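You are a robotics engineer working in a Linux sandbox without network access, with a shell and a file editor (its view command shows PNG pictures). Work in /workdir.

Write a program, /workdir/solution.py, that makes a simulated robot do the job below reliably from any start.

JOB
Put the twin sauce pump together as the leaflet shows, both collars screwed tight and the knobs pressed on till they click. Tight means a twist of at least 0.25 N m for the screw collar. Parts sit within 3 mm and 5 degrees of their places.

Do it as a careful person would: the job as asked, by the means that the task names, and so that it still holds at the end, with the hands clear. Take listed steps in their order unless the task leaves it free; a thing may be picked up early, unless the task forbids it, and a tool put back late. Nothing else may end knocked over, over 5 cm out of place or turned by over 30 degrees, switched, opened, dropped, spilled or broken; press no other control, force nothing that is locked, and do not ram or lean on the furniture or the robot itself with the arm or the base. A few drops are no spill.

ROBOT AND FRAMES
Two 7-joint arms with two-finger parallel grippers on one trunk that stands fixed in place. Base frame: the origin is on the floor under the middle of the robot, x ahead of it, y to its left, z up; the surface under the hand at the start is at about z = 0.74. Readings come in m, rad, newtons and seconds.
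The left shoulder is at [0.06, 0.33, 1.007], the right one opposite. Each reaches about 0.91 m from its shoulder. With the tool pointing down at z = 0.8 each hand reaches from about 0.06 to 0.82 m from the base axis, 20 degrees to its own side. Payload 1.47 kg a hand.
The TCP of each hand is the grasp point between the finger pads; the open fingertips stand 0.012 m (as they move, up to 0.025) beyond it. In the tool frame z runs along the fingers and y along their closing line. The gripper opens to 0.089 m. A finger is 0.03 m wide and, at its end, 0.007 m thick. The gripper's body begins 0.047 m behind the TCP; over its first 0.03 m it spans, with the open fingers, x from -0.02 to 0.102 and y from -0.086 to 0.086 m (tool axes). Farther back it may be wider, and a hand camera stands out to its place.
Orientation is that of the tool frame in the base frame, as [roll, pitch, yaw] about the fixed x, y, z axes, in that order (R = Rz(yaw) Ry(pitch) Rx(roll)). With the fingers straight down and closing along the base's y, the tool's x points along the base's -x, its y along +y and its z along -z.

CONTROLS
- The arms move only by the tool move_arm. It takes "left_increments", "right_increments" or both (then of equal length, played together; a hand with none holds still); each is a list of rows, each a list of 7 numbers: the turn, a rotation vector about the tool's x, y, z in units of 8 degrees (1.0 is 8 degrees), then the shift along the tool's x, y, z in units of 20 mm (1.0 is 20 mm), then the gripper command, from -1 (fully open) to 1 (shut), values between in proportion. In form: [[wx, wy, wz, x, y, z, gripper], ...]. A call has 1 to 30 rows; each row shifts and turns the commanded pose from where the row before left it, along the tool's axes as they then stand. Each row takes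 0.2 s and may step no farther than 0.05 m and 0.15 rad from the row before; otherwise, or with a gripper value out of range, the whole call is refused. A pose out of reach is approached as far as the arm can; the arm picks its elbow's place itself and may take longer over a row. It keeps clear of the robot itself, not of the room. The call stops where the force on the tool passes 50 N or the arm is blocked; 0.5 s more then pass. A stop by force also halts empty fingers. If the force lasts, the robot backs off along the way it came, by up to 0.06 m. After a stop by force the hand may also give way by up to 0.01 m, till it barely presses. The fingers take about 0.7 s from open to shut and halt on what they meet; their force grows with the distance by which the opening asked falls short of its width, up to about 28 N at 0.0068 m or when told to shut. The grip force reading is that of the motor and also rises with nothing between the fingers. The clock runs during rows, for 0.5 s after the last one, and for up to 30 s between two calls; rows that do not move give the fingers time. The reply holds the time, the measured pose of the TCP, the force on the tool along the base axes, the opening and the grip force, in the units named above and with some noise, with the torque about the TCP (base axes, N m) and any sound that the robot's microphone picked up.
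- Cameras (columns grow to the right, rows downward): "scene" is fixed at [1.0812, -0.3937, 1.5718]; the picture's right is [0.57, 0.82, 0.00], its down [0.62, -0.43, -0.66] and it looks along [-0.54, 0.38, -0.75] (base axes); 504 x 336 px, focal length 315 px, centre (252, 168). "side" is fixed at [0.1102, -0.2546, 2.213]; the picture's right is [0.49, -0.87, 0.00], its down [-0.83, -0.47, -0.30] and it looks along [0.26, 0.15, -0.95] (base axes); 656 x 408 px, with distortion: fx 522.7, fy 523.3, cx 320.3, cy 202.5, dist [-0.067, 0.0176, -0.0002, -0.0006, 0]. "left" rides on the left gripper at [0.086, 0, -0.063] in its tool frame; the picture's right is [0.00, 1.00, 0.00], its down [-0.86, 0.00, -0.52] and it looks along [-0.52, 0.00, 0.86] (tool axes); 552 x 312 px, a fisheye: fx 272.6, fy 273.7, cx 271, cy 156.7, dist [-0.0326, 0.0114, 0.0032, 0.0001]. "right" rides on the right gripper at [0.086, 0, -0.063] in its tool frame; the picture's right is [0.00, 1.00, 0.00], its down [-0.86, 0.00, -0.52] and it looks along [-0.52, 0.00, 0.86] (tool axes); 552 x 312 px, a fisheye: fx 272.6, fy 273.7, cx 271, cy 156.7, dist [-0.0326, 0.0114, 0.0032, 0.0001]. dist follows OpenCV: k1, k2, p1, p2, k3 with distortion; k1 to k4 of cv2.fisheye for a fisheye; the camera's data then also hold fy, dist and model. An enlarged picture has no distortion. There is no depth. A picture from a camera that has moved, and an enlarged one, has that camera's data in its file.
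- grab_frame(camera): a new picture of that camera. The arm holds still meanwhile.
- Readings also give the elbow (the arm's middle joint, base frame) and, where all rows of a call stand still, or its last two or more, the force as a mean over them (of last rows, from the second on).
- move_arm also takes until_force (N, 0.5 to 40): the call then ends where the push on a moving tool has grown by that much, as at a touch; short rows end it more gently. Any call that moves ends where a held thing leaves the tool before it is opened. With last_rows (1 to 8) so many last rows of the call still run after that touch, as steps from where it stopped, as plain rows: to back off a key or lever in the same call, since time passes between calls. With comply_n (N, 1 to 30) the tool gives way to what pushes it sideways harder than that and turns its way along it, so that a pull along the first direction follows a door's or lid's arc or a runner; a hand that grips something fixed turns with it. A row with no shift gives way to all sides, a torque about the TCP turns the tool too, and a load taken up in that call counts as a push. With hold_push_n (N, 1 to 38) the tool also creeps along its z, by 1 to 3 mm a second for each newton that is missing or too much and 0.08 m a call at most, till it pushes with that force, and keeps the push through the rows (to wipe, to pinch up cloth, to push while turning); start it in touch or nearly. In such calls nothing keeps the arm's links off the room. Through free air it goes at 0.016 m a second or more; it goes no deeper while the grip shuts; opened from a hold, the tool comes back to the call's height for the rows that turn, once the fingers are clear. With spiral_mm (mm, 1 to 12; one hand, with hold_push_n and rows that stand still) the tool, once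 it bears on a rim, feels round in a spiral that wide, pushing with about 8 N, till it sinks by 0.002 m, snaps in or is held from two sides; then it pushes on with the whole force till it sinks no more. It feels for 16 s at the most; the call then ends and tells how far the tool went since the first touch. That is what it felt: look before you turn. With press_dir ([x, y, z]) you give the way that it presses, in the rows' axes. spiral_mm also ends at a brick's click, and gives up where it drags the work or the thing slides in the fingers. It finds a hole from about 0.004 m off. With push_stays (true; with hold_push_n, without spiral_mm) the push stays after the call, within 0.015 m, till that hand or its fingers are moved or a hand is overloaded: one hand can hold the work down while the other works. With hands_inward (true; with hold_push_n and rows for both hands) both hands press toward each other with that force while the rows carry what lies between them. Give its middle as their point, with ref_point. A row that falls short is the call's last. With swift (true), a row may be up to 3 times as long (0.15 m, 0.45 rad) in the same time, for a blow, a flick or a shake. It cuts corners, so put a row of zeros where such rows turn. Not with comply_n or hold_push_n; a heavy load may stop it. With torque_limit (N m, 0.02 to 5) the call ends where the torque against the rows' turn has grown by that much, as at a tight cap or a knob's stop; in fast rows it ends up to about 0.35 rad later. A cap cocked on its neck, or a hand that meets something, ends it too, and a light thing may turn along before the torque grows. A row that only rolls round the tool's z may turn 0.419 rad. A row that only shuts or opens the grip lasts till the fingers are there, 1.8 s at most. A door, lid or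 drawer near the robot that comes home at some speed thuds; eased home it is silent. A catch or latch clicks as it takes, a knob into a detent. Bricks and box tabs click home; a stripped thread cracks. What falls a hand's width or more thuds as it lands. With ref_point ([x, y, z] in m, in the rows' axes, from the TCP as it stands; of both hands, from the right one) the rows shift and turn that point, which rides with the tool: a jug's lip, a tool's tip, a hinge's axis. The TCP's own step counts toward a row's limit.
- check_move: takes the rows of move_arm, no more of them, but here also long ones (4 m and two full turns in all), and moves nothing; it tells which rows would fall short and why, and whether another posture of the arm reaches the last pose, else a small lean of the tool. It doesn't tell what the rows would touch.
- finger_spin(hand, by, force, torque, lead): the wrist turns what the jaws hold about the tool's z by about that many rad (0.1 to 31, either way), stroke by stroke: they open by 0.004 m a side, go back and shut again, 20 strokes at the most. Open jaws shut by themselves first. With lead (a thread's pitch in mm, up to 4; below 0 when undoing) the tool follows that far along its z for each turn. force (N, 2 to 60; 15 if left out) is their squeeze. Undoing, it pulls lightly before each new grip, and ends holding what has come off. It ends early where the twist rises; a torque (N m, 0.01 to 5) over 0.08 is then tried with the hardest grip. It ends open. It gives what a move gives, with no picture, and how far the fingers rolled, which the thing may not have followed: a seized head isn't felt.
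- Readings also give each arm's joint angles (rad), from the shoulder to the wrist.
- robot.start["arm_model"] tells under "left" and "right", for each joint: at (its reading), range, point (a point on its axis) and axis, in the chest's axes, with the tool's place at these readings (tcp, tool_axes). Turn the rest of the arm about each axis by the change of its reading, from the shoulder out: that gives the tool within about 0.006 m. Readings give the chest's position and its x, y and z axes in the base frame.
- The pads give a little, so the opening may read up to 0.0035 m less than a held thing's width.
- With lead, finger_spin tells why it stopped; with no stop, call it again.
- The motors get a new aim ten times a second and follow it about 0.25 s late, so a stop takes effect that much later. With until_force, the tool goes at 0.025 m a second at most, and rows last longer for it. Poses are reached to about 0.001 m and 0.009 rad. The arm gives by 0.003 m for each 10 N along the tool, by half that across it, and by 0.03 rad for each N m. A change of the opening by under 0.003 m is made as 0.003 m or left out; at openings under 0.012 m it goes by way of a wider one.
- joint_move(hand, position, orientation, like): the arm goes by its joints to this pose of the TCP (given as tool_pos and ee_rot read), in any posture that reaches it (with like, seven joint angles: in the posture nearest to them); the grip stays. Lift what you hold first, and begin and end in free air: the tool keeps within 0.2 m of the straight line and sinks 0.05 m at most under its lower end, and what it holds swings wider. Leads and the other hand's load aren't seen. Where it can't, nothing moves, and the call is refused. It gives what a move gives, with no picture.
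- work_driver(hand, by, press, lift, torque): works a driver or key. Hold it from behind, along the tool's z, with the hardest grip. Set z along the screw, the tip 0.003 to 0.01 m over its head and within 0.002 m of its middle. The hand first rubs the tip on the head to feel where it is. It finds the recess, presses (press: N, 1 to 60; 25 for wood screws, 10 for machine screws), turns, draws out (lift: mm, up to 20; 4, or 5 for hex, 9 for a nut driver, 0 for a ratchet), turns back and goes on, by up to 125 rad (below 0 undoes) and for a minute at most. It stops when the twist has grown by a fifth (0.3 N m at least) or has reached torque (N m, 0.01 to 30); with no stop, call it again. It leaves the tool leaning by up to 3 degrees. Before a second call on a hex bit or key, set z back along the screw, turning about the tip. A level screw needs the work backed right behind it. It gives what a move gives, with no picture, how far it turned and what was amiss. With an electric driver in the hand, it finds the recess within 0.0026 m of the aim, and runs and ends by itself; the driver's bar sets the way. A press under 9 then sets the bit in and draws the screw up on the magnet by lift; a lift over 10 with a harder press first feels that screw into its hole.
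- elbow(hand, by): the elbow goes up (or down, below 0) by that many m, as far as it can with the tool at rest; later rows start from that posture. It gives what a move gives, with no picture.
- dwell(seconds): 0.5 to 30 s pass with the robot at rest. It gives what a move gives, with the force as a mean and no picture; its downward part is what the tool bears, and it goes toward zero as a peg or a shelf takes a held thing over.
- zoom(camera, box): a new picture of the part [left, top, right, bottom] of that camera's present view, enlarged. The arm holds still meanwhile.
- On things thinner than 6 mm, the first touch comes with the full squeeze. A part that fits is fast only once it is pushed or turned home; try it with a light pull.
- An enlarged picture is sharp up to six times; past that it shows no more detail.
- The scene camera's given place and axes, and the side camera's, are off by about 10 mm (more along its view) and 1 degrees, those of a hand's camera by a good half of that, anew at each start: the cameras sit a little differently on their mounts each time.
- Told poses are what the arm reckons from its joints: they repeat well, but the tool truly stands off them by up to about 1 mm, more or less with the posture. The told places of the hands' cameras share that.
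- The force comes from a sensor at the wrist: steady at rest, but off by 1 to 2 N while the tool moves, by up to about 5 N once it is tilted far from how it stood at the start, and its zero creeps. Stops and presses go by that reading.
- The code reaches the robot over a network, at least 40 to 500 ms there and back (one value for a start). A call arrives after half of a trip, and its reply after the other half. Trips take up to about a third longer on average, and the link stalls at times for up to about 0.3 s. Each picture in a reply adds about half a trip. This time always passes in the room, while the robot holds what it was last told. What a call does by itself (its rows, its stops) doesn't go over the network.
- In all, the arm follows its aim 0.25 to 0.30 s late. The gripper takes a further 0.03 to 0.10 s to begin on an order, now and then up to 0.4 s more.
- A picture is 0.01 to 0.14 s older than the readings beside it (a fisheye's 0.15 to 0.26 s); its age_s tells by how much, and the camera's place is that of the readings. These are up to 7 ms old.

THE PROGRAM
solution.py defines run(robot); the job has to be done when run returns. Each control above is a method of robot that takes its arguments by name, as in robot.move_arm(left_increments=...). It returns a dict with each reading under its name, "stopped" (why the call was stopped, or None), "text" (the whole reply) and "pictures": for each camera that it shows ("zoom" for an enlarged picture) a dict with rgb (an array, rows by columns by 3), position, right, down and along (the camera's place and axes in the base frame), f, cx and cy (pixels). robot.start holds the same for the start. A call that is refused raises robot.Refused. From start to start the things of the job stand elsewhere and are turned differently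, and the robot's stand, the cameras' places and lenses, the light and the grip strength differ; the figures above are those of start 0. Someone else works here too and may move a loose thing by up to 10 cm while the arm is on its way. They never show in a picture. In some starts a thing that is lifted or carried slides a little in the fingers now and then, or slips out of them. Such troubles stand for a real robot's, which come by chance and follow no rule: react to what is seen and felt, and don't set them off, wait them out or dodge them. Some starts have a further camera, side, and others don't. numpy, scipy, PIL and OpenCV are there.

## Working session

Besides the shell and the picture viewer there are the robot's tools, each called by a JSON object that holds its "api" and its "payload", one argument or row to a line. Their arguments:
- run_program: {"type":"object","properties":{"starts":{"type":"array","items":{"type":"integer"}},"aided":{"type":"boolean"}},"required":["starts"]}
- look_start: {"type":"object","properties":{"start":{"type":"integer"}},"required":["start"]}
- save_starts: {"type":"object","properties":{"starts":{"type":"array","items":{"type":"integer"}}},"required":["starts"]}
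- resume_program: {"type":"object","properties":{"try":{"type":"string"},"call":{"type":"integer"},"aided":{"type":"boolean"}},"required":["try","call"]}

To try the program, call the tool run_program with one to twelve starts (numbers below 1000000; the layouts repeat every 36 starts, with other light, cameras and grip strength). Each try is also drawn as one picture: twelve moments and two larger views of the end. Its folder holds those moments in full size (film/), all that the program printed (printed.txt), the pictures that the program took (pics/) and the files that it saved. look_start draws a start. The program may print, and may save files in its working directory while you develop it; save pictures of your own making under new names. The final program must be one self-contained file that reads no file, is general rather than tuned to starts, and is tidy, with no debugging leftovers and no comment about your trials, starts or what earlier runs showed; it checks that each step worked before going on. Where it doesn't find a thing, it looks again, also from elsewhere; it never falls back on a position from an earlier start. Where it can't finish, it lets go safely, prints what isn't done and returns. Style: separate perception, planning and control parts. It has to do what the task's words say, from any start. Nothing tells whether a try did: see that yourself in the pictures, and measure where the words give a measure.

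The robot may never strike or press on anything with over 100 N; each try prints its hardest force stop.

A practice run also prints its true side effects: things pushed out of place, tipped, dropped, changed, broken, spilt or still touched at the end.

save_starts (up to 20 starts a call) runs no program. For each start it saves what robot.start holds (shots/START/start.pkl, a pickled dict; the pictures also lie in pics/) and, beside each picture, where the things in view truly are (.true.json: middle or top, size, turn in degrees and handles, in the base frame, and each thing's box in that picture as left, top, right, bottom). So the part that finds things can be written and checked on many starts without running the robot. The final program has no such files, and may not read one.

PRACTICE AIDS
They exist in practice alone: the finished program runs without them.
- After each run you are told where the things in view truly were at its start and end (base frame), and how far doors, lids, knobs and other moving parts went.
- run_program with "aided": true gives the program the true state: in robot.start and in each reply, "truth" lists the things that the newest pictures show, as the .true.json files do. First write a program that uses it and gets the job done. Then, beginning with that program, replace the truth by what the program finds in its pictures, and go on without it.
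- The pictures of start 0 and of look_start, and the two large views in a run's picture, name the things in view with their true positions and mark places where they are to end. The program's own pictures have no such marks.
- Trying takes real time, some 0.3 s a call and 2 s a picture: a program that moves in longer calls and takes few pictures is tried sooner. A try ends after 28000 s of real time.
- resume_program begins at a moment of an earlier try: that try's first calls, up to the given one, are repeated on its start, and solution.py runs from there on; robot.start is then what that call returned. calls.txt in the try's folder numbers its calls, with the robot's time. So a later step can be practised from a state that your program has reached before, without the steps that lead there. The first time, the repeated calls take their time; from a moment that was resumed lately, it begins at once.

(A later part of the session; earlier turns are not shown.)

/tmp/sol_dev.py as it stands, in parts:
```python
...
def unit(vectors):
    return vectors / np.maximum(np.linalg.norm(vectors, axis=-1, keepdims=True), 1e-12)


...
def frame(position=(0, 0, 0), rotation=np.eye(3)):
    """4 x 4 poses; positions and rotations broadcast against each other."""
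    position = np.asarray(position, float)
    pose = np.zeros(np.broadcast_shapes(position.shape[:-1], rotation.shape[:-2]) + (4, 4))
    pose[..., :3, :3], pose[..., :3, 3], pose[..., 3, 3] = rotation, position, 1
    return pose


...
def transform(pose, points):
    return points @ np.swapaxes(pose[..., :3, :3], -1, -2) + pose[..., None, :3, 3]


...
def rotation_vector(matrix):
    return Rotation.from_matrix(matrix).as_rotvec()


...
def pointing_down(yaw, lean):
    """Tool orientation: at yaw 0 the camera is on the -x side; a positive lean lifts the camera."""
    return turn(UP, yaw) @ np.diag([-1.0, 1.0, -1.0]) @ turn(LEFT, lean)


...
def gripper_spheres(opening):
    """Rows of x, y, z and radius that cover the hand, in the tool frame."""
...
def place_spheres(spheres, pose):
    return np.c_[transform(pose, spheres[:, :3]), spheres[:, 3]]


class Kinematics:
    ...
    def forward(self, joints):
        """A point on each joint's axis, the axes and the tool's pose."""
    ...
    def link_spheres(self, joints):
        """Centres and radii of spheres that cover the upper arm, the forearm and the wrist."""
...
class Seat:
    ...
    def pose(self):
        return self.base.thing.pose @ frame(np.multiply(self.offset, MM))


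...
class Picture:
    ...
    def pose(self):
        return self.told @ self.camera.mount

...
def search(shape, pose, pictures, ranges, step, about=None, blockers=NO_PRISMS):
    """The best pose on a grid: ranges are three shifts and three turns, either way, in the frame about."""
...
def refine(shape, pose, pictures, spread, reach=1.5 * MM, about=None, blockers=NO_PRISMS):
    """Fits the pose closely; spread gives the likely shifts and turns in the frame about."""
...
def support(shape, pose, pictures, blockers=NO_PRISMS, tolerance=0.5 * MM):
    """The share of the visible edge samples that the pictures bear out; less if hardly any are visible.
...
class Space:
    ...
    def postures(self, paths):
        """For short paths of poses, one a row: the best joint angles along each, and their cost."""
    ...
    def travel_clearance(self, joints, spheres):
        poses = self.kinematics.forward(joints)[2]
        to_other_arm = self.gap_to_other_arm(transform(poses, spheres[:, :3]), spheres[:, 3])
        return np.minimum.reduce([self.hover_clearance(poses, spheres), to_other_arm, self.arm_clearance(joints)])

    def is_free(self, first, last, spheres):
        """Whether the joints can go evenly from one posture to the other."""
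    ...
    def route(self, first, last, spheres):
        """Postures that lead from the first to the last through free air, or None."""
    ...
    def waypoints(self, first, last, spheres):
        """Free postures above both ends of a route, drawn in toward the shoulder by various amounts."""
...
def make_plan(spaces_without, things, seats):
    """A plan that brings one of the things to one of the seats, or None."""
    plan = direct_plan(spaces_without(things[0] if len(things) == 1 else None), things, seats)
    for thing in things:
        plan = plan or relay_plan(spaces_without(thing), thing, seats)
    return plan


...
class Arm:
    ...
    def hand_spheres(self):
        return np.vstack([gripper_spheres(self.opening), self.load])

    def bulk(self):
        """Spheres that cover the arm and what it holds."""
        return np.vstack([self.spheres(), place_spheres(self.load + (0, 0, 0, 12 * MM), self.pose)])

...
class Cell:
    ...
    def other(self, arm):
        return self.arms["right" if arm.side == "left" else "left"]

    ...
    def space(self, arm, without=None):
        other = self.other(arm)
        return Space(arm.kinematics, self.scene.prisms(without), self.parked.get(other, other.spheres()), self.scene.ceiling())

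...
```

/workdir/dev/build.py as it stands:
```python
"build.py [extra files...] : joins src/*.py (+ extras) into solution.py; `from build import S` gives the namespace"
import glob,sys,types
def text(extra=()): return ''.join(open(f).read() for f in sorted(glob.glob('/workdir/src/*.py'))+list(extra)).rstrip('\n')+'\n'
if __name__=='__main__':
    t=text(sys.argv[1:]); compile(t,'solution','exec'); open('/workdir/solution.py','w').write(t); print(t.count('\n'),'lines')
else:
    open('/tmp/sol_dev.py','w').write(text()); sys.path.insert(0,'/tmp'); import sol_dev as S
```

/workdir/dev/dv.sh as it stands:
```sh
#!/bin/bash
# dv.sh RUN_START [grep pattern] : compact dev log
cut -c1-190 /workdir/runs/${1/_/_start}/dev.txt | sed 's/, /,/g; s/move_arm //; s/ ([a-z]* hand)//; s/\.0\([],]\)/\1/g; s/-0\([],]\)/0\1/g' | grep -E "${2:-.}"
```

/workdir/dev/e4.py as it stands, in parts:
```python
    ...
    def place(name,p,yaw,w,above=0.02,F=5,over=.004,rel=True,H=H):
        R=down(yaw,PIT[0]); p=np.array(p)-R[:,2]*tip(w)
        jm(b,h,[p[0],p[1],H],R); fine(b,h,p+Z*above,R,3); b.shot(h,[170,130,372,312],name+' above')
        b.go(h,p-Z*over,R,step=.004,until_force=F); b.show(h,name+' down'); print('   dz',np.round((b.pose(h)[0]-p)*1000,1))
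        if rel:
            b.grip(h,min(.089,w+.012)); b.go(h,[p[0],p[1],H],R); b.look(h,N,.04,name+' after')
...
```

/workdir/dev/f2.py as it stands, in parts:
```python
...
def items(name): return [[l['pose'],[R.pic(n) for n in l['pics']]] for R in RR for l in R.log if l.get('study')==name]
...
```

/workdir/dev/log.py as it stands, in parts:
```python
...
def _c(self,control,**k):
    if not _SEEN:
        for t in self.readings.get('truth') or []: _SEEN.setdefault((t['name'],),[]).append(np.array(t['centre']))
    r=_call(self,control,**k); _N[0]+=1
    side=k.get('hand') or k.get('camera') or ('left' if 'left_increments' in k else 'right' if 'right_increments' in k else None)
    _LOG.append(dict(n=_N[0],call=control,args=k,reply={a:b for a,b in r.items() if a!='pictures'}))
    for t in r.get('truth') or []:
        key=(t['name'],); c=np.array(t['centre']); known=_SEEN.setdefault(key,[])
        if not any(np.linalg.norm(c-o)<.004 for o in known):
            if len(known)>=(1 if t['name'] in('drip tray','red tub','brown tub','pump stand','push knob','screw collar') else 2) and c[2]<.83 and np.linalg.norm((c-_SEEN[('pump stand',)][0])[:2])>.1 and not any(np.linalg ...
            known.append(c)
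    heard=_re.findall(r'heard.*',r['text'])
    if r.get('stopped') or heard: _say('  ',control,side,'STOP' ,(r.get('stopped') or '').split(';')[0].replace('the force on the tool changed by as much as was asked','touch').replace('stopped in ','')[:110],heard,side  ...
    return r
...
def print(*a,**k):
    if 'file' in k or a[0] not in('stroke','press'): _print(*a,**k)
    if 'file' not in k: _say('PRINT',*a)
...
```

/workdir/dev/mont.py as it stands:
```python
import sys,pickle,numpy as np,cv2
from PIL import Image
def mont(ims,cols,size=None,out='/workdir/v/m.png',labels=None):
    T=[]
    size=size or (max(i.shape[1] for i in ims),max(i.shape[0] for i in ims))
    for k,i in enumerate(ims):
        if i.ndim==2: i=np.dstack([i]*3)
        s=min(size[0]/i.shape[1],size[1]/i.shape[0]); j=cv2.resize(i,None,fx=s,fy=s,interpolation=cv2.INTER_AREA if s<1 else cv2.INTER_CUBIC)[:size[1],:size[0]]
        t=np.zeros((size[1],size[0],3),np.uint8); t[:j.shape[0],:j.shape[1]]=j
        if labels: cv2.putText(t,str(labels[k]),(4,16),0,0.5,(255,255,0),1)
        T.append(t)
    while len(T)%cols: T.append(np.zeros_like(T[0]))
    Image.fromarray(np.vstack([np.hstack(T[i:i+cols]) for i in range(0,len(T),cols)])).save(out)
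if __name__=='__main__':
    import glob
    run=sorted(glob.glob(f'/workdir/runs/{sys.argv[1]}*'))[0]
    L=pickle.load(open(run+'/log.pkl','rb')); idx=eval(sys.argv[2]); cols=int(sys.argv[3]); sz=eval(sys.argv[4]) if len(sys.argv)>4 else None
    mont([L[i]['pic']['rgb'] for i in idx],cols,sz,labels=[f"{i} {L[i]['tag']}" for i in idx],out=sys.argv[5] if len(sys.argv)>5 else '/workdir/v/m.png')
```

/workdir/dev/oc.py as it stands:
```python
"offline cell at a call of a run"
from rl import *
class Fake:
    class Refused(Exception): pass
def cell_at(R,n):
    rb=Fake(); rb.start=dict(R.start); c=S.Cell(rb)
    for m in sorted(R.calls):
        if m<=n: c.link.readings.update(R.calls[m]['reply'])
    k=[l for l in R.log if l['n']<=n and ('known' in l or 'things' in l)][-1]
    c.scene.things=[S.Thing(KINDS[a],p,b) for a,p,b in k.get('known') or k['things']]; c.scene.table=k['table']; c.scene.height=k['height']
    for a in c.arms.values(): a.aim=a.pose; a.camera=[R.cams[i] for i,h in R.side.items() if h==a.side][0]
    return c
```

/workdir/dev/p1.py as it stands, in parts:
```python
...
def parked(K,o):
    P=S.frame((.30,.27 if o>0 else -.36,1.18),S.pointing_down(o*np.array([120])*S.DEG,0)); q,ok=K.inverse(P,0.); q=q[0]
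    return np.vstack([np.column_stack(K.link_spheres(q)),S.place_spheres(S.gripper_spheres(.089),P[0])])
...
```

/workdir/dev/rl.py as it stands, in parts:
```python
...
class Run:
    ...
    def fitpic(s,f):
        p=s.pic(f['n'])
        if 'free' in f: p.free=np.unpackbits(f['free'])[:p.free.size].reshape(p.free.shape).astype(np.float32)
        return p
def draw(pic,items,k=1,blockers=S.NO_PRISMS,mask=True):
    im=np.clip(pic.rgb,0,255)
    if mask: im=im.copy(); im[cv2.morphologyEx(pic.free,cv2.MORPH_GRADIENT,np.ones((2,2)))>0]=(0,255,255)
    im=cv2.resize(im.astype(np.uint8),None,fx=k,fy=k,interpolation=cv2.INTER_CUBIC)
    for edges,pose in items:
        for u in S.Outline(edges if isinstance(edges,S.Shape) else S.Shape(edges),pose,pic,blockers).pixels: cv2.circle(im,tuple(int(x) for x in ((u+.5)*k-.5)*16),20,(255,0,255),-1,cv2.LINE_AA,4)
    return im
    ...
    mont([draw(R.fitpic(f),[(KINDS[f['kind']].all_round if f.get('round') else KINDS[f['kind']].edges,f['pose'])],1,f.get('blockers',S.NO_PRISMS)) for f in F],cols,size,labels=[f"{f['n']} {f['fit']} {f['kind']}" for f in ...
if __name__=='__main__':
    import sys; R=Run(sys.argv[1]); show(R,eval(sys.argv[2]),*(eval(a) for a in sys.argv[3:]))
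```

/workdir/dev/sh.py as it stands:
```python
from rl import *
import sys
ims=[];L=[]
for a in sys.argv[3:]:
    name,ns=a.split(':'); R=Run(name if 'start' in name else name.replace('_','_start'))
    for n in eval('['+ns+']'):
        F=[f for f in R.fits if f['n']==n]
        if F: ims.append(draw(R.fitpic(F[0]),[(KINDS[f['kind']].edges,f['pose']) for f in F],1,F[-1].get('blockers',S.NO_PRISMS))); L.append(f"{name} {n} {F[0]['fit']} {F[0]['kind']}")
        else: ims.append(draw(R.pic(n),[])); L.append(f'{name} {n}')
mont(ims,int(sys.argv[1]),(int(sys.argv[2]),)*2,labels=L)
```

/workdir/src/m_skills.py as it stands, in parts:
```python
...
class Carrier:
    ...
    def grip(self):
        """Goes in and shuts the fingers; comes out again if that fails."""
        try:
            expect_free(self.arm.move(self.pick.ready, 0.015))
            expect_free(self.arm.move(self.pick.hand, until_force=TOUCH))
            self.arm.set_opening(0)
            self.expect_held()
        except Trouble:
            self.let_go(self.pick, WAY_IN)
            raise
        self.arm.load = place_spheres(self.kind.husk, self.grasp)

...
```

```bash
cd /workdir/dev; export OMP_NUM_THREADS=1 OPENBLAS_NUM_THREADS=1; cat > tr.py <<'E'
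"tr.py RUN REGEX from to : truth changes"
from rl import *
import sys,re
R=Run(sys.argv[1].replace('_','_start')); seen=[]
for n in sorted(R.calls):
    if int(sys.argv[3])<=n<=int(sys.argv[4]):
        for t in R.calls[n]['reply'].get('truth') or []:
            c=np.array(t['centre'])
            if re.search(sys.argv[2],t['name']) and not any(a==t['name'] and np.linalg.norm(c-b)<(float(sys.argv[5])/1000 if len(sys.argv)>5 else .0015) for a,b in seen):
                seen.append((t['name'],c)); print(n,t['name'],np.round(c*1000,1).tolist(),t.get('yaw'),np.round(np.array(t['size'])*1000).tolist())
E
python3 tr.py 025_10 "spring|ball|barrel" 250 993 | awk -F'[][,]' '$2>650'; python3 sh.py 3 400 025_10:400,429,453,466,487,971
```

```text
250 pump barrel [667.0, -18.0, 823.0] 145.0 [38.0, 36.0, 108.0]
250 pump barrel [675.0, -138.0, 823.0] -105.0 [38.0, 36.0, 108.0]
250 valve ball [676.0, -138.0, 812.0] -86.0 [16.0, 16.0, 16.0]
256 valve ball [667.0, -18.0, 937.0] 82.0 [16.0, 16.0, 16.0]
260 valve ball [667.0, -18.0, 889.0] 82.0 [16.0, 16.0, 16.0]
261 valve ball [667.0, -18.0, 885.0] 82.0 [16.0, 16.0, 16.0]
262 valve ball [666.0, -19.0, 812.0] -89.0 [16.0, 16.0, 16.0]
278 spring [676.0, -137.0, 948.0] -170.0 [22.0, 21.0, 36.0]
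281 spring [676.0, -142.0, 949.0] -171.0 [22.0, 21.0, 36.0]
282 spring [675.0, -142.0, 895.0] -171.0 [22.0, 21.0, 36.0]
283 spring [676.0, -142.0, 882.0] -171.0 [22.0, 21.0, 36.0]
284 pump barrel [676.0, -140.0, 823.0] -105.0 [38.0, 36.0, 108.0]
284 valve ball [676.0, -140.0, 812.0] -87.0 [16.0, 16.0, 16.0]
284 spring [676.0, -143.0, 886.0] -171.0 [22.0, 21.0, 36.0]
291 spring [676.0, -143.0, 880.0] -170.0 [22.0, 21.0, 36.0]
292 spring [677.0, -143.0, 883.0] -170.0 [22.0, 21.0, 36.0]
293 spring [677.0, -143.0, 878.0] -170.0 [22.0, 21.0, 36.0]
294 pump barrel [674.0, -141.0, 823.0] -99.0 [38.0, 36.0, 108.0]
294 spring [674.0, -143.0, 882.0] -170.0 [22.0, 21.0, 36.0]
295 spring [674.0, -143.0, 878.0] -170.0 [22.0, 21.0, 36.0]
296 valve ball [674.0, -138.0, 812.0] -81.0 [16.0, 16.0, 16.0]
297 spring [674.0, -141.0, 879.0] -170.0 [22.0, 21.0, 36.0]
298 spring [675.0, -144.0, 883.0] -170.0 [22.0, 21.0, 36.0]
299 pump barrel [675.0, -142.0, 824.0] -98.0 [38.0, 36.0, 108.0]
299 valve ball [675.0, -142.0, 813.0] -79.0 [16.0, 16.0, 16.0]
299 spring [675.0, -144.0, 879.0] -170.0 [22.0, 21.0, 36.0]
300 spring [675.0, -143.0, 944.0] -170.0 [22.0, 21.0, 36.0]
302 spring [676.0, -142.0, 946.0] -170.0 [22.0, 21.0, 36.0]
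315 valve ball [674.0, -141.0, 812.0] -76.0 [16.0, 16.0, 16.0]
325 spring [675.0, -142.0, 891.0] -170.0 [22.0, 21.0, 36.0]
330 spring [676.0, -141.0, 894.0] -170.0 [22.0, 21.0, 36.0]
332 spring [675.0, -142.0, 897.0] -170.0 [22.0, 21.0, 36.0]
386 spring [676.0, -136.0, 950.0] -49.0 [22.0, 21.0, 36.0]
389 spring [675.0, -138.0, 950.0] -49.0 [22.0, 21.0, 36.0]
390 spring [675.0, -138.0, 900.0] -49.0 [22.0, 21.0, 36.0]
391 spring [676.0, -138.0, 895.0] -49.0 [22.0, 21.0, 36.0]
392 spring [676.0, -138.0, 898.0] -49.0 [22.0, 21.0, 36.0]
393 spring [676.0, -139.0, 892.0] -49.0 [22.0, 21.0, 36.0]
395 spring [674.0, -137.0, 881.0] -49.0 [22.0, 21.0, 36.0]
396 spring [675.0, -137.0, 839.0] -60.0 [22.0, 21.0, 36.0]
413 spring [668.0, -19.0, 948.0] -129.0 [22.0, 21.0, 36.0]
417 spring [668.0, -20.0, 900.0] -129.0 [22.0, 21.0, 36.0]
418 spring [667.0, -20.0, 894.0] -130.0 [22.0, 21.0, 36.0]
419 spring [666.0, -20.0, 896.0] -130.0 [22.0, 21.0, 36.0]
421 pump barrel [667.0, -20.0, 823.0] 145.0 [38.0, 36.0, 108.0]
424 spring [667.0, -21.0, 880.0] -132.0 [22.0, 21.0, 36.0]
425 spring [667.0, -20.0, 839.0] -147.0 [22.0, 21.0, 36.0]
476 spring [675.0, -139.0, 839.0] -60.0 [22.0, 21.0, 36.0]
592 spring [675.0, -141.0, 839.0] -56.0 [22.0, 21.0, 36.0]
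616 valve ball [677.0, -142.0, 812.0] -74.0 [16.0, 16.0, 16.0]
616 spring [677.0, -141.0, 839.0] -58.0 [22.0, 21.0, 36.0]
744 spring [676.0, -143.0, 839.0] -61.0 [22.0, 21.0, 36.0]
840 spring [673.0, -141.0, 839.0] -56.0 [22.0, 21.0, 36.0]
948 spring [674.0, -143.0, 839.0] -62.0 [22.0, 21.0, 36.0]
949 pump barrel [674.0, -141.0, 885.0] -95.0 [38.0, 36.0, 108.0]
949 valve ball [675.0, -142.0, 874.0] -31.0 [16.0, 16.0, 16.0]
949 spring [674.0, -143.0, 901.0] -62.0 [22.0, 21.0, 36.0]
964 valve ball [672.0, -140.0, 812.0] -31.0 [16.0, 16.0, 16.0]
966 pump barrel [673.0, -139.0, 823.0] -95.0 [38.0, 36.0, 108.0]
991 valve ball [674.0, -141.0, 873.0] -30.0 [16.0, 16.0, 16.0]
992 valve ball [669.0, -19.0, 812.0] -97.0 [16.0, 16.0, 16.0]
```

View /workdir/v/m.png

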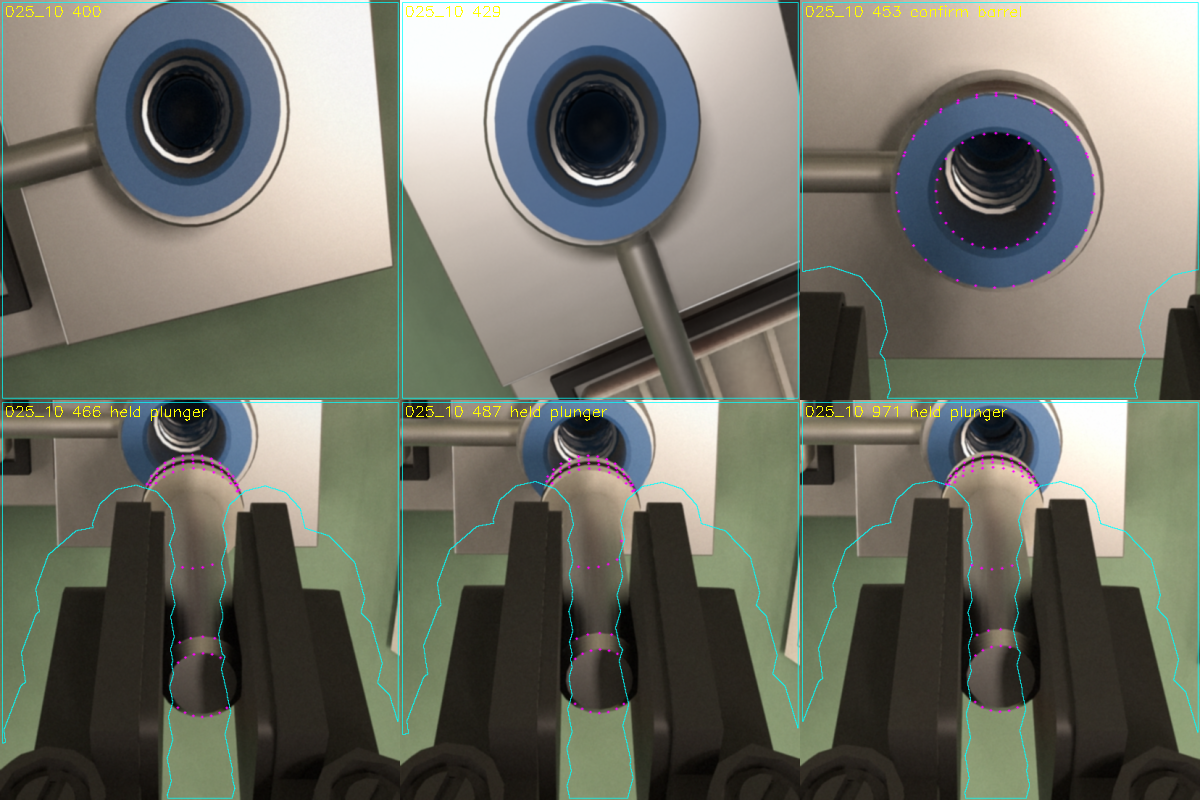

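```bash
cd /workdir/dev; export OMP_NUM_THREADS=1 OPENBLAS_NUM_THREADS=1; python3 - <<'E'
from rl import *
R=Run('025_start10')
for n in list(range(458,490)):
    c=R.calls[n]; r=c['reply']; 
    if 'right_tool_pos' not in r: continue
    T=[t for t in r['truth'] if t['name']=='plunger']; p=np.array(r['right_tool_pos']); t=min(T,key=lambda t:np.linalg.norm(np.array(t['centre'])-p))
    B=[np.round(np.array(t['centre'])*1000).astype(int).tolist() for t in r['truth'] if t['name']=='pump barrel' and t['centre'][1]<-.1]
    print(n,c['call'],np.round(p*1000,1),np.round(np.array(t['centre'])*1000),np.round((np.array(t['centre'])-p)*1000,1),B,(r['stopped'] or '')[:18],r['right_ft_force'])
f=[f for f in R.fits if f['n']==466][0]; print(np.round(S.transform(f['pose'],np.array([[0,0,.0375]]))*1000,1),np.round(S.transform(f['prior'],np.array([[0,0,.0375]]))*1000,1))
E
```

```text
459 move_arm [555.1 226.2 868. ] [556. 228. 777.] [  0.9   1.8 -91. ] [[675, -138, 823]]  [0.2, -0.3, -0.1]
460 move_arm [555.6 225.9 818.5] [556. 228. 777.] [  0.4   2.1 -41.5] [[675, -138, 823]]  [0.4, -0.5, 0.0]
461 move_arm [555.6 225.9 818.6] [556. 228. 778.] [  0.4   2.1 -40.6] [[675, -138, 823]]  [0.3, -0.5, -0.2]
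462 move_arm [555.6 225.6 928.3] [556. 227. 887.] [  0.4   1.4 -41.3] [[675, -138, 823]]  [0.2, -0.5, -1.1]
463 joint_move [ 521.   177.5 1091.7] [ 521.  179. 1051.] [  0.    1.5 -40.7] [[675, -138, 823]]  [0.9, -0.3, -0.4]
464 joint_move [ 676.4 -141.9 1004.7] [ 676. -140.  964.] [ -0.4   1.9 -40.7] [[675, -138, 823]]  [0.4, -0.4, -0.6]
465 dwell [ 676.4 -141.9 1004.8] [ 676. -140.  964.] [ -0.4   1.9 -40.8] [[675, -138, 823]]  [0.3, -0.4, -0.6]
467 move_arm [ 674.8 -141.1 1004.7] [ 675. -139.  964.] [  0.2   2.1 -40.7] [[675, -138, 823]]  [0.4, -0.3, -0.8]
468 move_arm [ 675.3 -140.6  956.5] [ 675. -138.  916.] [ -0.3   2.6 -40.5] [[675, -138, 823]]  [0.4, -0.4, -0.5]
469 move_arm [ 675.2 -141.2  935.4] [ 675. -139.  894.] [ -0.2   2.2 -41.4] [[675, -138, 823]]  [0.1, -0.8, 3.1]
470 move_arm [ 675.3 -141.2  938.4] [ 675. -139.  897.] [ -0.3   2.2 -41.4] [[675, -138, 823]]  [0.4, -0.6, -0.5]
471 move_arm [ 676.2 -142.1  935.3] [ 676. -140.  895.] [ -0.2   2.1 -40.3] [[675, -139, 823]] stopped in row 3 ( [0.5, -0.2, 0.2]
472 move_arm [ 673.9 -141.2  938.2] [ 673. -139.  897.] [ -0.9   2.2 -41.2] [[674, -139, 823]]  [0.4, -0.7, -0.6]
473 move_arm [ 674.1 -140.5  935.4] [ 674. -138.  895.] [ -0.1   2.5 -40.4] [[674, -139, 823]] stopped in row 3 ( [0.4, -0.3, 0.3]
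474 move_arm [ 675.9 -141.4  937.9] [ 676. -139.  897.] [  0.1   2.4 -40.9] [[675, -139, 823]]  [0.2, -0.2, -0.6]
475 move_arm [ 676.4 -141.5  935.3] [ 676. -139.  894.] [ -0.4   2.5 -41.3] [[675, -139, 823]] stopped in row 3 ( [0.5, -0.4, 0.2]
476 move_arm [ 673.9 -142.8  938.1] [ 674. -140.  897.] [  0.1   2.8 -41.1] [[675, -140, 823]]  [0.4, -0.2, -0.6]
477 move_arm [ 674.1 -142.8  935.4] [ 674. -140.  895.] [ -0.1   2.8 -40.4] [[675, -140, 823]] stopped in row 3 ( [0.6, -0.2, 0.0]
478 move_arm [ 676.5 -141.8  938.3] [ 676. -140.  897.] [ -0.5   1.8 -41.3] [[675, -140, 823]]  [0.1, -0.8, -0.7]
479 move_arm [ 676.9 -141.5  935.2] [ 676. -140.  894.] [ -0.9   1.5 -41.2] [[676, -139, 823]]  [-0.6, -0.8, 3.1]
480 move_arm [ 673.7 -142.4  938.1] [ 673. -140.  897.] [ -0.7   2.4 -41.1] [[674, -139, 823]]  [0.8, -0.2, -0.7]
481 move_arm [ 673.4 -142.5  935.2] [ 673. -140.  894.] [ -0.4   2.5 -41.2] [[674, -140, 823]] stopped in row 3 ( [0.3, -0.3, 0.3]
482 move_arm [ 674.9 -140.4  937.9] [ 674. -138.  897.] [ -0.9   2.4 -40.9] [[674, -138, 823]]  [0.5, -0.6, -0.6]
483 move_arm [ 675.1 -140.4  935.5] [ 675. -138.  895.] [ -0.1   2.4 -40.5] [[674, -138, 823]] stopped in row 3 ( [0.3, -0.5, 0.5]
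484 move_arm [ 674.8 -143.6  938.6] [ 675. -141.  898.] [  0.2   2.6 -40.6] [[675, -140, 823]]  [0.1, -0.1, -0.7]
485 move_arm [ 675.2 -143.5  935.3] [ 675. -141.  895.] [ -0.2   2.5 -40.3] [[675, -140, 823]] stopped in row 3 ( [0.4, -0.3, 0.0]
486 move_arm [ 674.9 -140.7 1002.1] [ 674. -139.  961.] [ -0.9   1.7 -41.1] [[675, -140, 823]]  [0.4, -0.3, -0.9]
488 move_arm [ 675.1 -141.5 1002.9] [ 675. -139.  962.] [ -0.1   2.5 -40.9] [[675, -140, 823]]  [-0.1, -0.6, -0.5]
489 move_arm [ 675.2 -141.2  955.2] [ 675. -139.  914.] [ -0.2   2.2 -41.2] [[675, -140, 823]]  [0.4, -0.6, -0.3]
[[ 676.4 -139.   967.9]] [[ 676.3 -140.   965.8]]
```

```bash
cd /workdir/dev; export OMP_NUM_THREADS=1 OPENBLAS_NUM_THREADS=1; cat >> oc.py <<'E'
def park_spheres(c,o):
    poses=S.frame((0.30,0.27 if o.side=='left' else -.36,1.18),S.pointing_down(o.kinematics.outward*np.array([90,120,150])*S.DEG,0))
    j,k=c.space(o).postures(poses[:,None]); j=j[k.argmin(),0]
    return j,np.vstack([np.column_stack(o.kinematics.link_spheres(j)),S.place_spheres(S.gripper_spheres(.089),o.kinematics.forward(j)[2])])
class Seat:
    def __init__(s,k,p): s.kind,s.pose=k,p
def plan_at(name,n):
    R=Run(name.replace('_','_start')); c=cell_at(R,n); l=[l for l in R.log if 'planned' in l and l['n']==n][0]
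    for a in c.arms.values(): c.parked[a]=park_spheres(c,a)[1]
    things=[t for t in c.scene.things if any(t.kind.name==a and np.allclose(t.pose,p) for a,p in l['planned'])]
    return R,c,things,[Seat(things[0].kind,p) for p in l['seats']]
E
python3 - <<'E'
from oc import *
R,c,things,seats=plan_at('025_12',420); p=S.make_plan(c.spaces,things,seats); a=c.arms['right']; sp=c.space(a)
h=p.legs[0].place.hover; print(a.joints,h.round(2),a.pose[:3,3],a.kinematics.forward(h)[2][:3,3], a.opening)
print(sp.travel_clearance(np.array([a.joints,h]),a.hand_spheres()),sp.floor, len(sp.waypoints(a.joints,h,a.hand_spheres())))
print(sp.route(a.joints,h,a.hand_spheres()))
sp2=S.replace(sp,other_arm=c.other(a).bulk()); print(sp2.route(a.joints,h,a.hand_spheres()), sp2.travel_clearance(np.array([a.joints,h]),a.hand_spheres()))
W=sp.waypoints(a.joints,h,a.hand_spheres()); print(sum(sp.is_free(a.joints,w,a.hand_spheres()) for w in W),sum(sp.is_free(w,h,a.hand_spheres()) for w in W))
print(c.arms['left'].pose[:3,3])
E
for s in 15 18 20 3; do ./dv.sh 025_$s | grep -B7 -A1 "Trouble" | grep -v "update\|PLAN" | cut -c1-140; echo; done
```

```text
[ 1.229  1.401 -1.909  1.484  1.436  1.918  1.497] [ 0.54  0.61  0.    1.09 -0.    1.45  2.13] [ 0.6027 -0.1216  0.9544] [ 0.6044405  -0.00247385  1.00540654] 0.068
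[0.02789136 0.06089483] 0.7627852469977373 51
None
None [0.02789136 0.06089483]
0 51
[0.3003 0.2698 1.1803]
[116] insert True d[0.2,0.3,0.5] r[0.1,0.1,0] F [0,-0.1,-0.1] sway [0,0]
[119] seated red tub 1 d[0.1,-0.1,-0.1] r[0,0,0] sup 0.96
[122] confirm stand True d[0.1,0.1,0] r[0,0,-0.1] sup 0.77
[125]   TRUTH new brown tub [736,114,787] 14.0 [84,84,95]
[126]   TRUTH new brown tub [741,111,787] 14.0 [84,84,95]
[126] confirm brown tub False d[0,0,0] r[0,0,0] sup 0.00
[126] PRINT Trouble: the brown tub is not where it was
--
[301]    left STOP row 4: touch [] ([702.3,-25.1,996.2],[1.2,0.6,0.2],[-0.05,0.09,-0.13],35.9)
[303]    left STOP row 4: touch [] ([701.3,-24.1,996.1],[1.3,0.5,0.6],[-0.03,0.1,-0.11],35.9)
[305]    left STOP row 4: touch [] ([702.3,-26.1,996.2],[1,0.7,0.4],[-0.02,0.07,-0.13],35.9)
[307]    left STOP row 4: touch [] ([701.8,-22.2,996.3],[1,0.4,0.4],[-0.04,0.1,-0.13],35.9)
[309]    left STOP row 4: touch [] ([703,-24.5,996.4],[1.1,0.2,0.5],[0,0.11,-0.09],35.9)
[311]    left STOP row 4: touch [] ([699.7,-24.7,995.7],[1.1,0.3,0.1],[-0.02,0.06,-0.11],35.9)
[311] insert False d[-0.2,-0.7,91] r[-0.3,-0.5,0.1] F [1.1,0.3,0.1] sway [0,0]
[312] PRINT Trouble: the barrel does not go home
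[315] held barrel d[1.2,-1.2,0.6] r[0.5,0.9,0.4] sup 0.62

[263] insert True d[-0.2,0.4,-0.3] r[-0.1,-0.1,-0.1] F [0.2,0.6,0.1] sway [0,0]
[268] inbarrel ball True
[271] confirm barrel True d[-0.6,0.9,0] r[0,0,0] sup 0.96
[275] confirm spring True d[0.8,0.2,1.1] r[0,0,0] sup 0.86
[282] held spring d[2.5,0.5,-3.4] r[0,-2.6,0] sup 0.61
[284]    right STOP row 3: touch [] ([649.8,-133.9,921.6],[0.4,0,0.3],[0,0,-0.01],21.1)
[284] PRINT Trouble: a free move was stopped: stopped in row 3: the force on the tool changed by as much as was asked; the commanded pose no
[289] held spring d[-2.2,0,2.3] r[0.1,-2.6,0] sup 0.78

[336]    right STOP row 4: touch [] ([629.8,-85.5,921.2],[-0.6,0.3,0.4],[-0.08,-0.03,-0.04],21.5)
[338]    right STOP row 4: touch [] ([628.2,-86.2,921.4],[-0.2,0.3,0.5],[-0.05,-0.06,-0.04],21.5)
[340]    right STOP row 4: touch [] ([630.9,-84.9,921.5],[-0.6,0.1,0.2],[-0.04,-0.02,-0.04],21.5)
[342]    right STOP row 4: touch [] ([627.5,-85.6,921.6],[-0.1,0,0.4],[0.01,0,-0.03],21.5)
[344]    right STOP row 4: touch [] ([629,-83.9,921.5],[-0.1,0,0.4],[-0.02,-0.05,-0.04],21.5)
[346]    right STOP row 4: touch [] ([628.7,-87.4,920.7],[0,0.4,0.4],[-0.09,-0.02,-0.04],21.5)
[346] insert False d[-0.2,-2.5,8.2] r[-0.2,0,-0.1] F [0,0.4,0.4] sway [0,0]
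[347] PRINT Trouble: the spring does not go home
[350] held spring d[-4.6,0.6,4.3] r[-0.7,-7.6,-0.3] sup 0.76

[75] calibrate d[-3.5,-0.7,0.3] r[0,0,0.2] mount d[0.5,1.4,0.1] r[-0.2,0.2,-0.2] sup 0.78
[79] confirm stand True d[-0.1,0,0] r[0,0,-0.1] sup 0.92
[83] confirm drip tray True d[0.5,-0.5,0.1] r[0,0,0] sup 0.97
[87]   TRUTH new drip tray [390,32,749] -80.0 [200,54,18]
[87]    right STOP row 12: the held thing left the tool [] ([378.2,29.2,904.8],[0.1,0.5,0],[-0.07,0.01,0],0.0)
[87] PRINT Trouble: a free move was stopped: stopped in row 12: the held thing left the tool; the commanded pose is now the measured one
[113] recognise drip tray True 4 [389.7,32.4,9.2] t0 foot0 from t0 sup 0.71 ev 305 err 1
[117] confirm stand True d[0,0,0] r[0,0,0] sup 0.88
[121] confirm drip tray True d[0,0.4,0.3] r[0,0,-0.1] sup 0.97
[125]    right STOP row 6: the held thing left the tool [] ([389.3,32.6,829.6],[-0.4,0.2,-0.1],[-0.01,-0.05,-0.01],0.0)
[125] PRINT Trouble: a free move was stopped: stopped in row 6: the held thing left the tool; the commanded pose is now the measured one
--
[212] insert True d[0.5,-0.1,0.1] r[0,0,0] F [-0.7,-0.1,0.4] sway [0,0]
[215] seated brown tub 1 d[0,0.1,0] r[0.2,0.3,0.3] sup 0.70
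[219] confirm brown tub False d[0,0,0] r[0,0,0] sup 0.59
[222]   TRUTH new spout lid [704,-379,757] -153.0 [88,154,33]
[223]   TRUTH new spout lid [706,-360,757] -154.0 [88,154,33]
[223] confirm lid False d[0,0,0] r[0,0,0] sup 0.02
[223] PRINT Trouble: the lid is not where it was
[224]   TRUTH new spout lid [707,-339,756] -153.0 [88,154,33]
```

```bash
cd /workdir/dev; export OMP_NUM_THREADS=1 OPENBLAS_NUM_THREADS=1; cat > hs.py <<'E'
"held-fit errors against truth (pads axes), prior vs fit"
from rl import *
import sys,re
NAMES={'lid':'spout lid','barrel':'pump barrel','ball':'valve ball','collar':'screw collar','knob':'push knob'}
H={'drip tray':9,'red tub':47.3,'brown tub':47.3,'barrel':54,'ball':8,'spring':18,'plunger':37.5,'collar':8.2,'knob':9}
def cases(pat,runs):
    for d in sorted(sum((glob.glob(f'/workdir/runs/{r}_start*/log.pkl') for r in runs),[])):
        R=Run(d.split('/')[-2]); last=-99
        for f in R.fits:
            if f['fit']=='held' and f['kind'] in H and re.search(pat,f['kind']) and not f['round']:
                first=f['n']-last>0 and not any(R.calls[m]['args'].get('until_force') for m in range(f['n']-3,f['n']) if m in R.calls)
                c=lambda p:S.transform(p,np.array([[0,0,H[f['kind']]/1000]]))[0]
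                T=[np.array(t['centre']) for t in R.calls[f['n']]['reply'].get('truth') or [] if t['name']==NAMES.get(f['kind'],f['kind'])]
                T=[t for t in T if np.linalg.norm(t-c(f['prior']))<.03]
                if T and first: yield d.split('/')[-2][1:].replace('start',''),R,f,T[0],c
if __name__=='__main__':
    E={}
    for nm,R,f,t,c in cases(sys.argv[1],sys.argv[2:]):
        A=f['pads'][:3,:3].copy(); x=S.unit(A[:,0]*(1,1,0)); B=np.array([x,np.cross(S.UP,x),S.UP])
        E.setdefault(f['kind'],[]).append((nm,f['n'],B@(c(f['prior'])-t)*1000,B@(c(f['pose'])-t)*1000,np.degrees(S.rotation_vector(f['pose'][:3,:3]@f['prior'][:3,:3].T))@B[1]))
    for k,L in E.items():
        a,b=np.array([l[2] for l in L]),np.array([l[3] for l in L])
        print(k,len(L),'prior',np.median(a,0).round(1),a.std(0).round(1),'fit',np.median(b,0).round(1),b.std(0).round(1))
        if len(E)==1:
            for l in L: print(l[0],l[1],l[2].round(1),l[3].round(1),l[4].round(1))
E
python3 hs.py . 024 025; python3 hs.py spring 024 025; ./dv.sh 025_15 | sed -n '/^.22[0-9]. PLAN\|^.2[0-4][0-9]. PLAN barrel/,$p' | grep -v "row 4: touch" | head -14 | cut -c1-140
```

```text
drip tray 12 prior [0.2 0.2 0.5] [5.8 0.3 1.2] fit [0.1 0.2 0.4] [4.  0.5 0.9]
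red tub 12 prior [-0.5  0.3  0.4] [0.6 0.4 0.8] fit [-0.3  0.2  0.4] [0.4 0.4 0.5]
brown tub 12 prior [-0.3  0.1  0.1] [0.5 0.3 0.6] fit [-0.3  0.1 -0. ] [0.4 0.4 0.8]
barrel 23 prior [0.1 0.3 0.7] [1.5 0.4 0.7] fit [ 0.3 -0.   0.8] [2.2 0.5 0.6]
ball 20 prior [-0.1  0.1  0.1] [0.8 0.4 0.7] fit [ 0.7 -0.   1. ] [0.6 0.5 0.5]
spring 26 prior [-0.  -0.1 -0.3] [2.1 0.4 1.7] fit [-0.6 -0.2 -0.2] [3.4 0.4 3.3]
plunger 29 prior [ 0.3 -0.2  1. ] [2.4 0.4 2.1] fit [ 0.4 -0.3  0.8] [2.4 0.5 2.3]
collar 8 prior [-0.  -0.1  0. ] [0.6 0.3 0.4] fit [0.9 0.  0.8] [0.4 0.3 0.4]
knob 8 prior [ 0.5  0.3 -0.3] [0.5 0.3 1.6] fit [-0.6  0.1 -0.8] [0.4 0.3 0.6]
spring 26 prior [-0.  -0.1 -0.3] [2.1 0.4 1.7] fit [-0.6 -0.2 -0.2] [3.4 0.4 3.3]
24_2 284 [ 0.   0.2 -0.3] [-0.8  0.  -0.7] 0.5
24_2 307 [ 0.8  0.9 -0.3] [-0.6  0.5 -2. ] -0.5
24_7 446 [ 1.9 -0.6 -0.3] [ 0.2 -0.3 -1.7] 0.1
24_7 508 [-0.5 -0.1 -2.1] [-1.1  0.3 -2.4] -0.8
25_0 303 [ 0.2  0.5 -0.1] [-1.2  0.5 -1.6] 1.6
25_0 328 [-0.7  0.1  0.7] [-0.6 -0.   0.3] -0.6
25_10 280 [-0.2 -0.   1.2] [ 4.8 -0.4  3.8] 12.5
25_10 345 [ 4.7 -0.3  3.2] [ 4.8 -0.2  3.5] 0.0
25_10 388 [-2.4  0.5 -0.8] [-2.3 -0.1  0. ] 0.7
25_10 415 [-0.4  0.4  1.5] [-0.9  0.7  0.1] 1.8
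25_11 283 [-1.2 -0.1 -1.7] [-1.  -0.1 -1. ] 2.2
25_11 305 [-0.3  0.3 -0.3] [-0.2  0.2  0.4] 0.0
25_12 284 [ 1.5 -0.3  1.2] [ 0.3 -0.8  0.3] 0.6
25_12 308 [-1.3 -0.7 -0.5] [-0.  -0.4  1.3] 0.0
25_15 437 [ 0.1  0.1 -0.4] [-1.  -0.4 -1.9] -0.1
25_15 460 [ 1.4 -0.3  0.7] [1.5 0.1 1.8] -0.5
25_18 282 [0.6 0.5 0.3] [3.9 0.  3.7] 2.6
25_18 289 [ 3.2 -0.4  3.8] [ 1.9 -0.4  1.4] 2.6
25_18 334 [ 0.6 -0.7  0. ] [ 0.6 -0.5  0.7] 1.5
25_18 356 [ 0.2 -0.1 -0.9] [ 0.1 -0.4 -0.5] 0.2
25_20 285 [-0.8 -0.4 -0.2] [-8.8 -0.9 -6.8] 11.7
25_20 350 [-7.6 -0.  -5.5] [ -9.1  -0.4 -11.3] 7.6
25_20 393 [-1.1 -0.5 -1.4] [-1.  -1.  -1.3] -0.9
25_20 418 [-0.2 -0.2  0.2] [-2.  -0.4 -1.7] 1.9
25_3 392 [-0.  -0.  -0.3] [1.3 0.1 1.2] 1.5
25_3 415 [ 0.6 -0.4 -0.5] [-7.7 -0.5 -6.7] 9.4
[214] PLAN barrel right w37 lean 10 cost 0.0/0.0 open 55/55 lift 0.14/0.14 clock 421.1
[218] confirm lid True d[0.2,-0.1,0] r[0,0,0] sup 0.70
[222] confirm barrel True d[0.2,0.8,0.3] r[0,0,0] sup 0.82
[229] held barrel d[-0.3,0.4,-0.2] r[0.1,-0.1,0] sup 0.84
[232] insert True d[0.1,0.2,0] r[-0.1,0.1,-0.1] F [-0.2,-0.2,-0.2] sway [0,0]
[235] seated barrel 1 d[-0.2,-0.1,-0.1] r[-0.1,0,0] sup 0.93
[235] PLAN barrel left w37 lean 30 cost 0.0/0.0 open 55/55 lift 0.14/0.14 clock 462.9
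[239] confirm lid True d[-0.2,0.2,0] r[0,0,0.2] sup 0.78
[243] confirm barrel True d[0.2,0.2,0.7] r[0,0,0] sup 0.72
[250] held barrel d[-14.5,0.3,-8.2] r[-0.1,-9.1,-0.1] sup 0.79
[253]    left STOP row 5: touch [] ([700.5,-24.6,996.2],[1.4,0.4,0.4],[-0.02,0.12,-0.09],35.9)
[261]    left STOP row 5: touch [] ([699.8,-24.3,996.1],[1.6,0.3,0],[0.02,0.12,-0.08],35.9)
[269] insert False d[-1.1,-0.3,90.7] r[-0.1,0,0] F [1.4,0.4,0.1] sway [0,0]
[271] held barrel d[0.7,-0.1,-0.1] r[0,0.1,-0.1] sup 0.82
```

```bash
cd /workdir/dev; export OMP_NUM_THREADS=1 OPENBLAS_NUM_THREADS=1; python3 - <<'E'
from hs import *
ims=[];lab=[]
for nm,n in(('025_start10',280),('025_start18',282),('025_start20',285),('025_start15',250)):
    R=Run(nm); f=[f for f in R.fits if f['n']==n][0]; k=KINDS[f['kind']]; p=R.fitpic(f)
    sp=(1.5e-3,.5e-3,1.5e-3,.4*S.DEG,2*S.DEG,.4*S.DEG); a=S.refine(k.standing,f['prior'],[p],sp,about=f['pads'])
    for pose in(a,f['pose']): ims.append(draw(p,[(k.standing,pose)])); lab.append('%s %.2f'%(nm,S.support(k.standing,pose,[p])))
mont(ims,4,(380,380),labels=lab)
E
python3 hs.py barrel 024 025 | awk '/25_15/'; python3 hs.py plunger 024 025 | tail -29
```

```text
25_15 229 [0.1 0.3 0.7] [-0.1 -0.2  0.9] 0.1
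25_15 250 [ 0.1 -0.1  0.5] [-8.  -0.3 -0.4] 9.1
25_15 315 [-6.6 -0.3  0.1] [-6.1  0.3  0.3] -0.9
25_15 373 [0.1 0.1 1.3] [ 0.7 -0.3  1.3] 0.2
24_2 381 [ 0.3  0.2 -0.7] [-0.4 -0.   1.5] 1.5
24_2 455 [1.3 0.4 6.3] [0.4 0.7 0.2] 0.2
24_7 533 [ 0.1  0.  -1.3] [-0.2  0.5 -0.9] 0.1
24_7 554 [0.1 0.6 0.5] [-0.2  0.5  0.4] 0.0
25_0 351 [1.3 0.2 4.8] [ 0.6  0.7 -0.2] -0.2
25_0 372 [ 0.1  0.5 -0.1] [ 0.   0.4 -0.2] -0.0
25_10 444 [-0.3 -0.7  1. ] [ 0.  -0.8  1.1] 0.0
25_10 466 [ 0.  -0.3  1.8] [ 1.  -0.5  3.9] 0.4
25_10 532 [ 2.1 -0.3  5.1] [ 1.1 -0.1  5.2] 0.6
25_10 582 [ 0.  -0.2  1.5] [ 0.5 -0.4  4. ] 0.4
25_10 648 [ 1.3 -0.1  4.5] [ 1.  -0.4  4.9] 0.6
25_10 697 [-0.8 -0.3  1.7] [ 0.6 -0.7  3.9] 0.4
25_10 763 [ 1.9 -0.8  5. ] [ 1.6 -0.3  4.8] 0.6
25_10 813 [ 0.5 -0.6  2.1] [ 1.2 -0.5  4.4] -0.1
25_10 879 [ 1.6 -0.6  4.9] [ 0.1 -0.7  3.2] 0.3
25_10 929 [-0.9 -0.4  2. ] [ 0.  -0.4  3.9] 1.2
25_10 995 [12.9 -1.1  1.1] [12.9 -1.1  1.1] 0.0
25_11 327 [ 0.4 -0.  -0.2] [-0.1 -0.   0.7] -0.0
25_11 347 [ 1.7 -0.   1.3] [0.9 0.1 0.9] -0.5
25_12 330 [ 1.  -0.3  0.5] [ 0.7 -0.7  0.3] 0.2
25_12 351 [0.7 0.2 0.8] [ 0.2 -0.2  0.3] 0.2
25_15 483 [ 0.2 -0.3  0.4] [ 0.3 -0.6  0.2] 0.1
25_15 504 [-0.1 -0.2  0.5] [ 1.8 -0.5  9.1] 1.2
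25_18 378 [ 0.1 -0.1 -0.3] [-0.2 -0.6  0.2] 0.1
25_18 399 [-0.5 -0.2 -1.6] [-0.5 -0.5 -1.1] -0.1
25_20 443 [-0.5 -0.2  1.6] [-0.2 -0.2  0.7] 0.0
25_20 464 [-0.1  0.2  0.3] [0.1 0.5 0.8] -0.0
25_3 459 [1.2 0.1 0.1] [1.2 0.3 0.6] 0.1
25_3 480 [ 1.7 -0.2  0.4] [ 1.  -0.1 -0.2] -0.1
```

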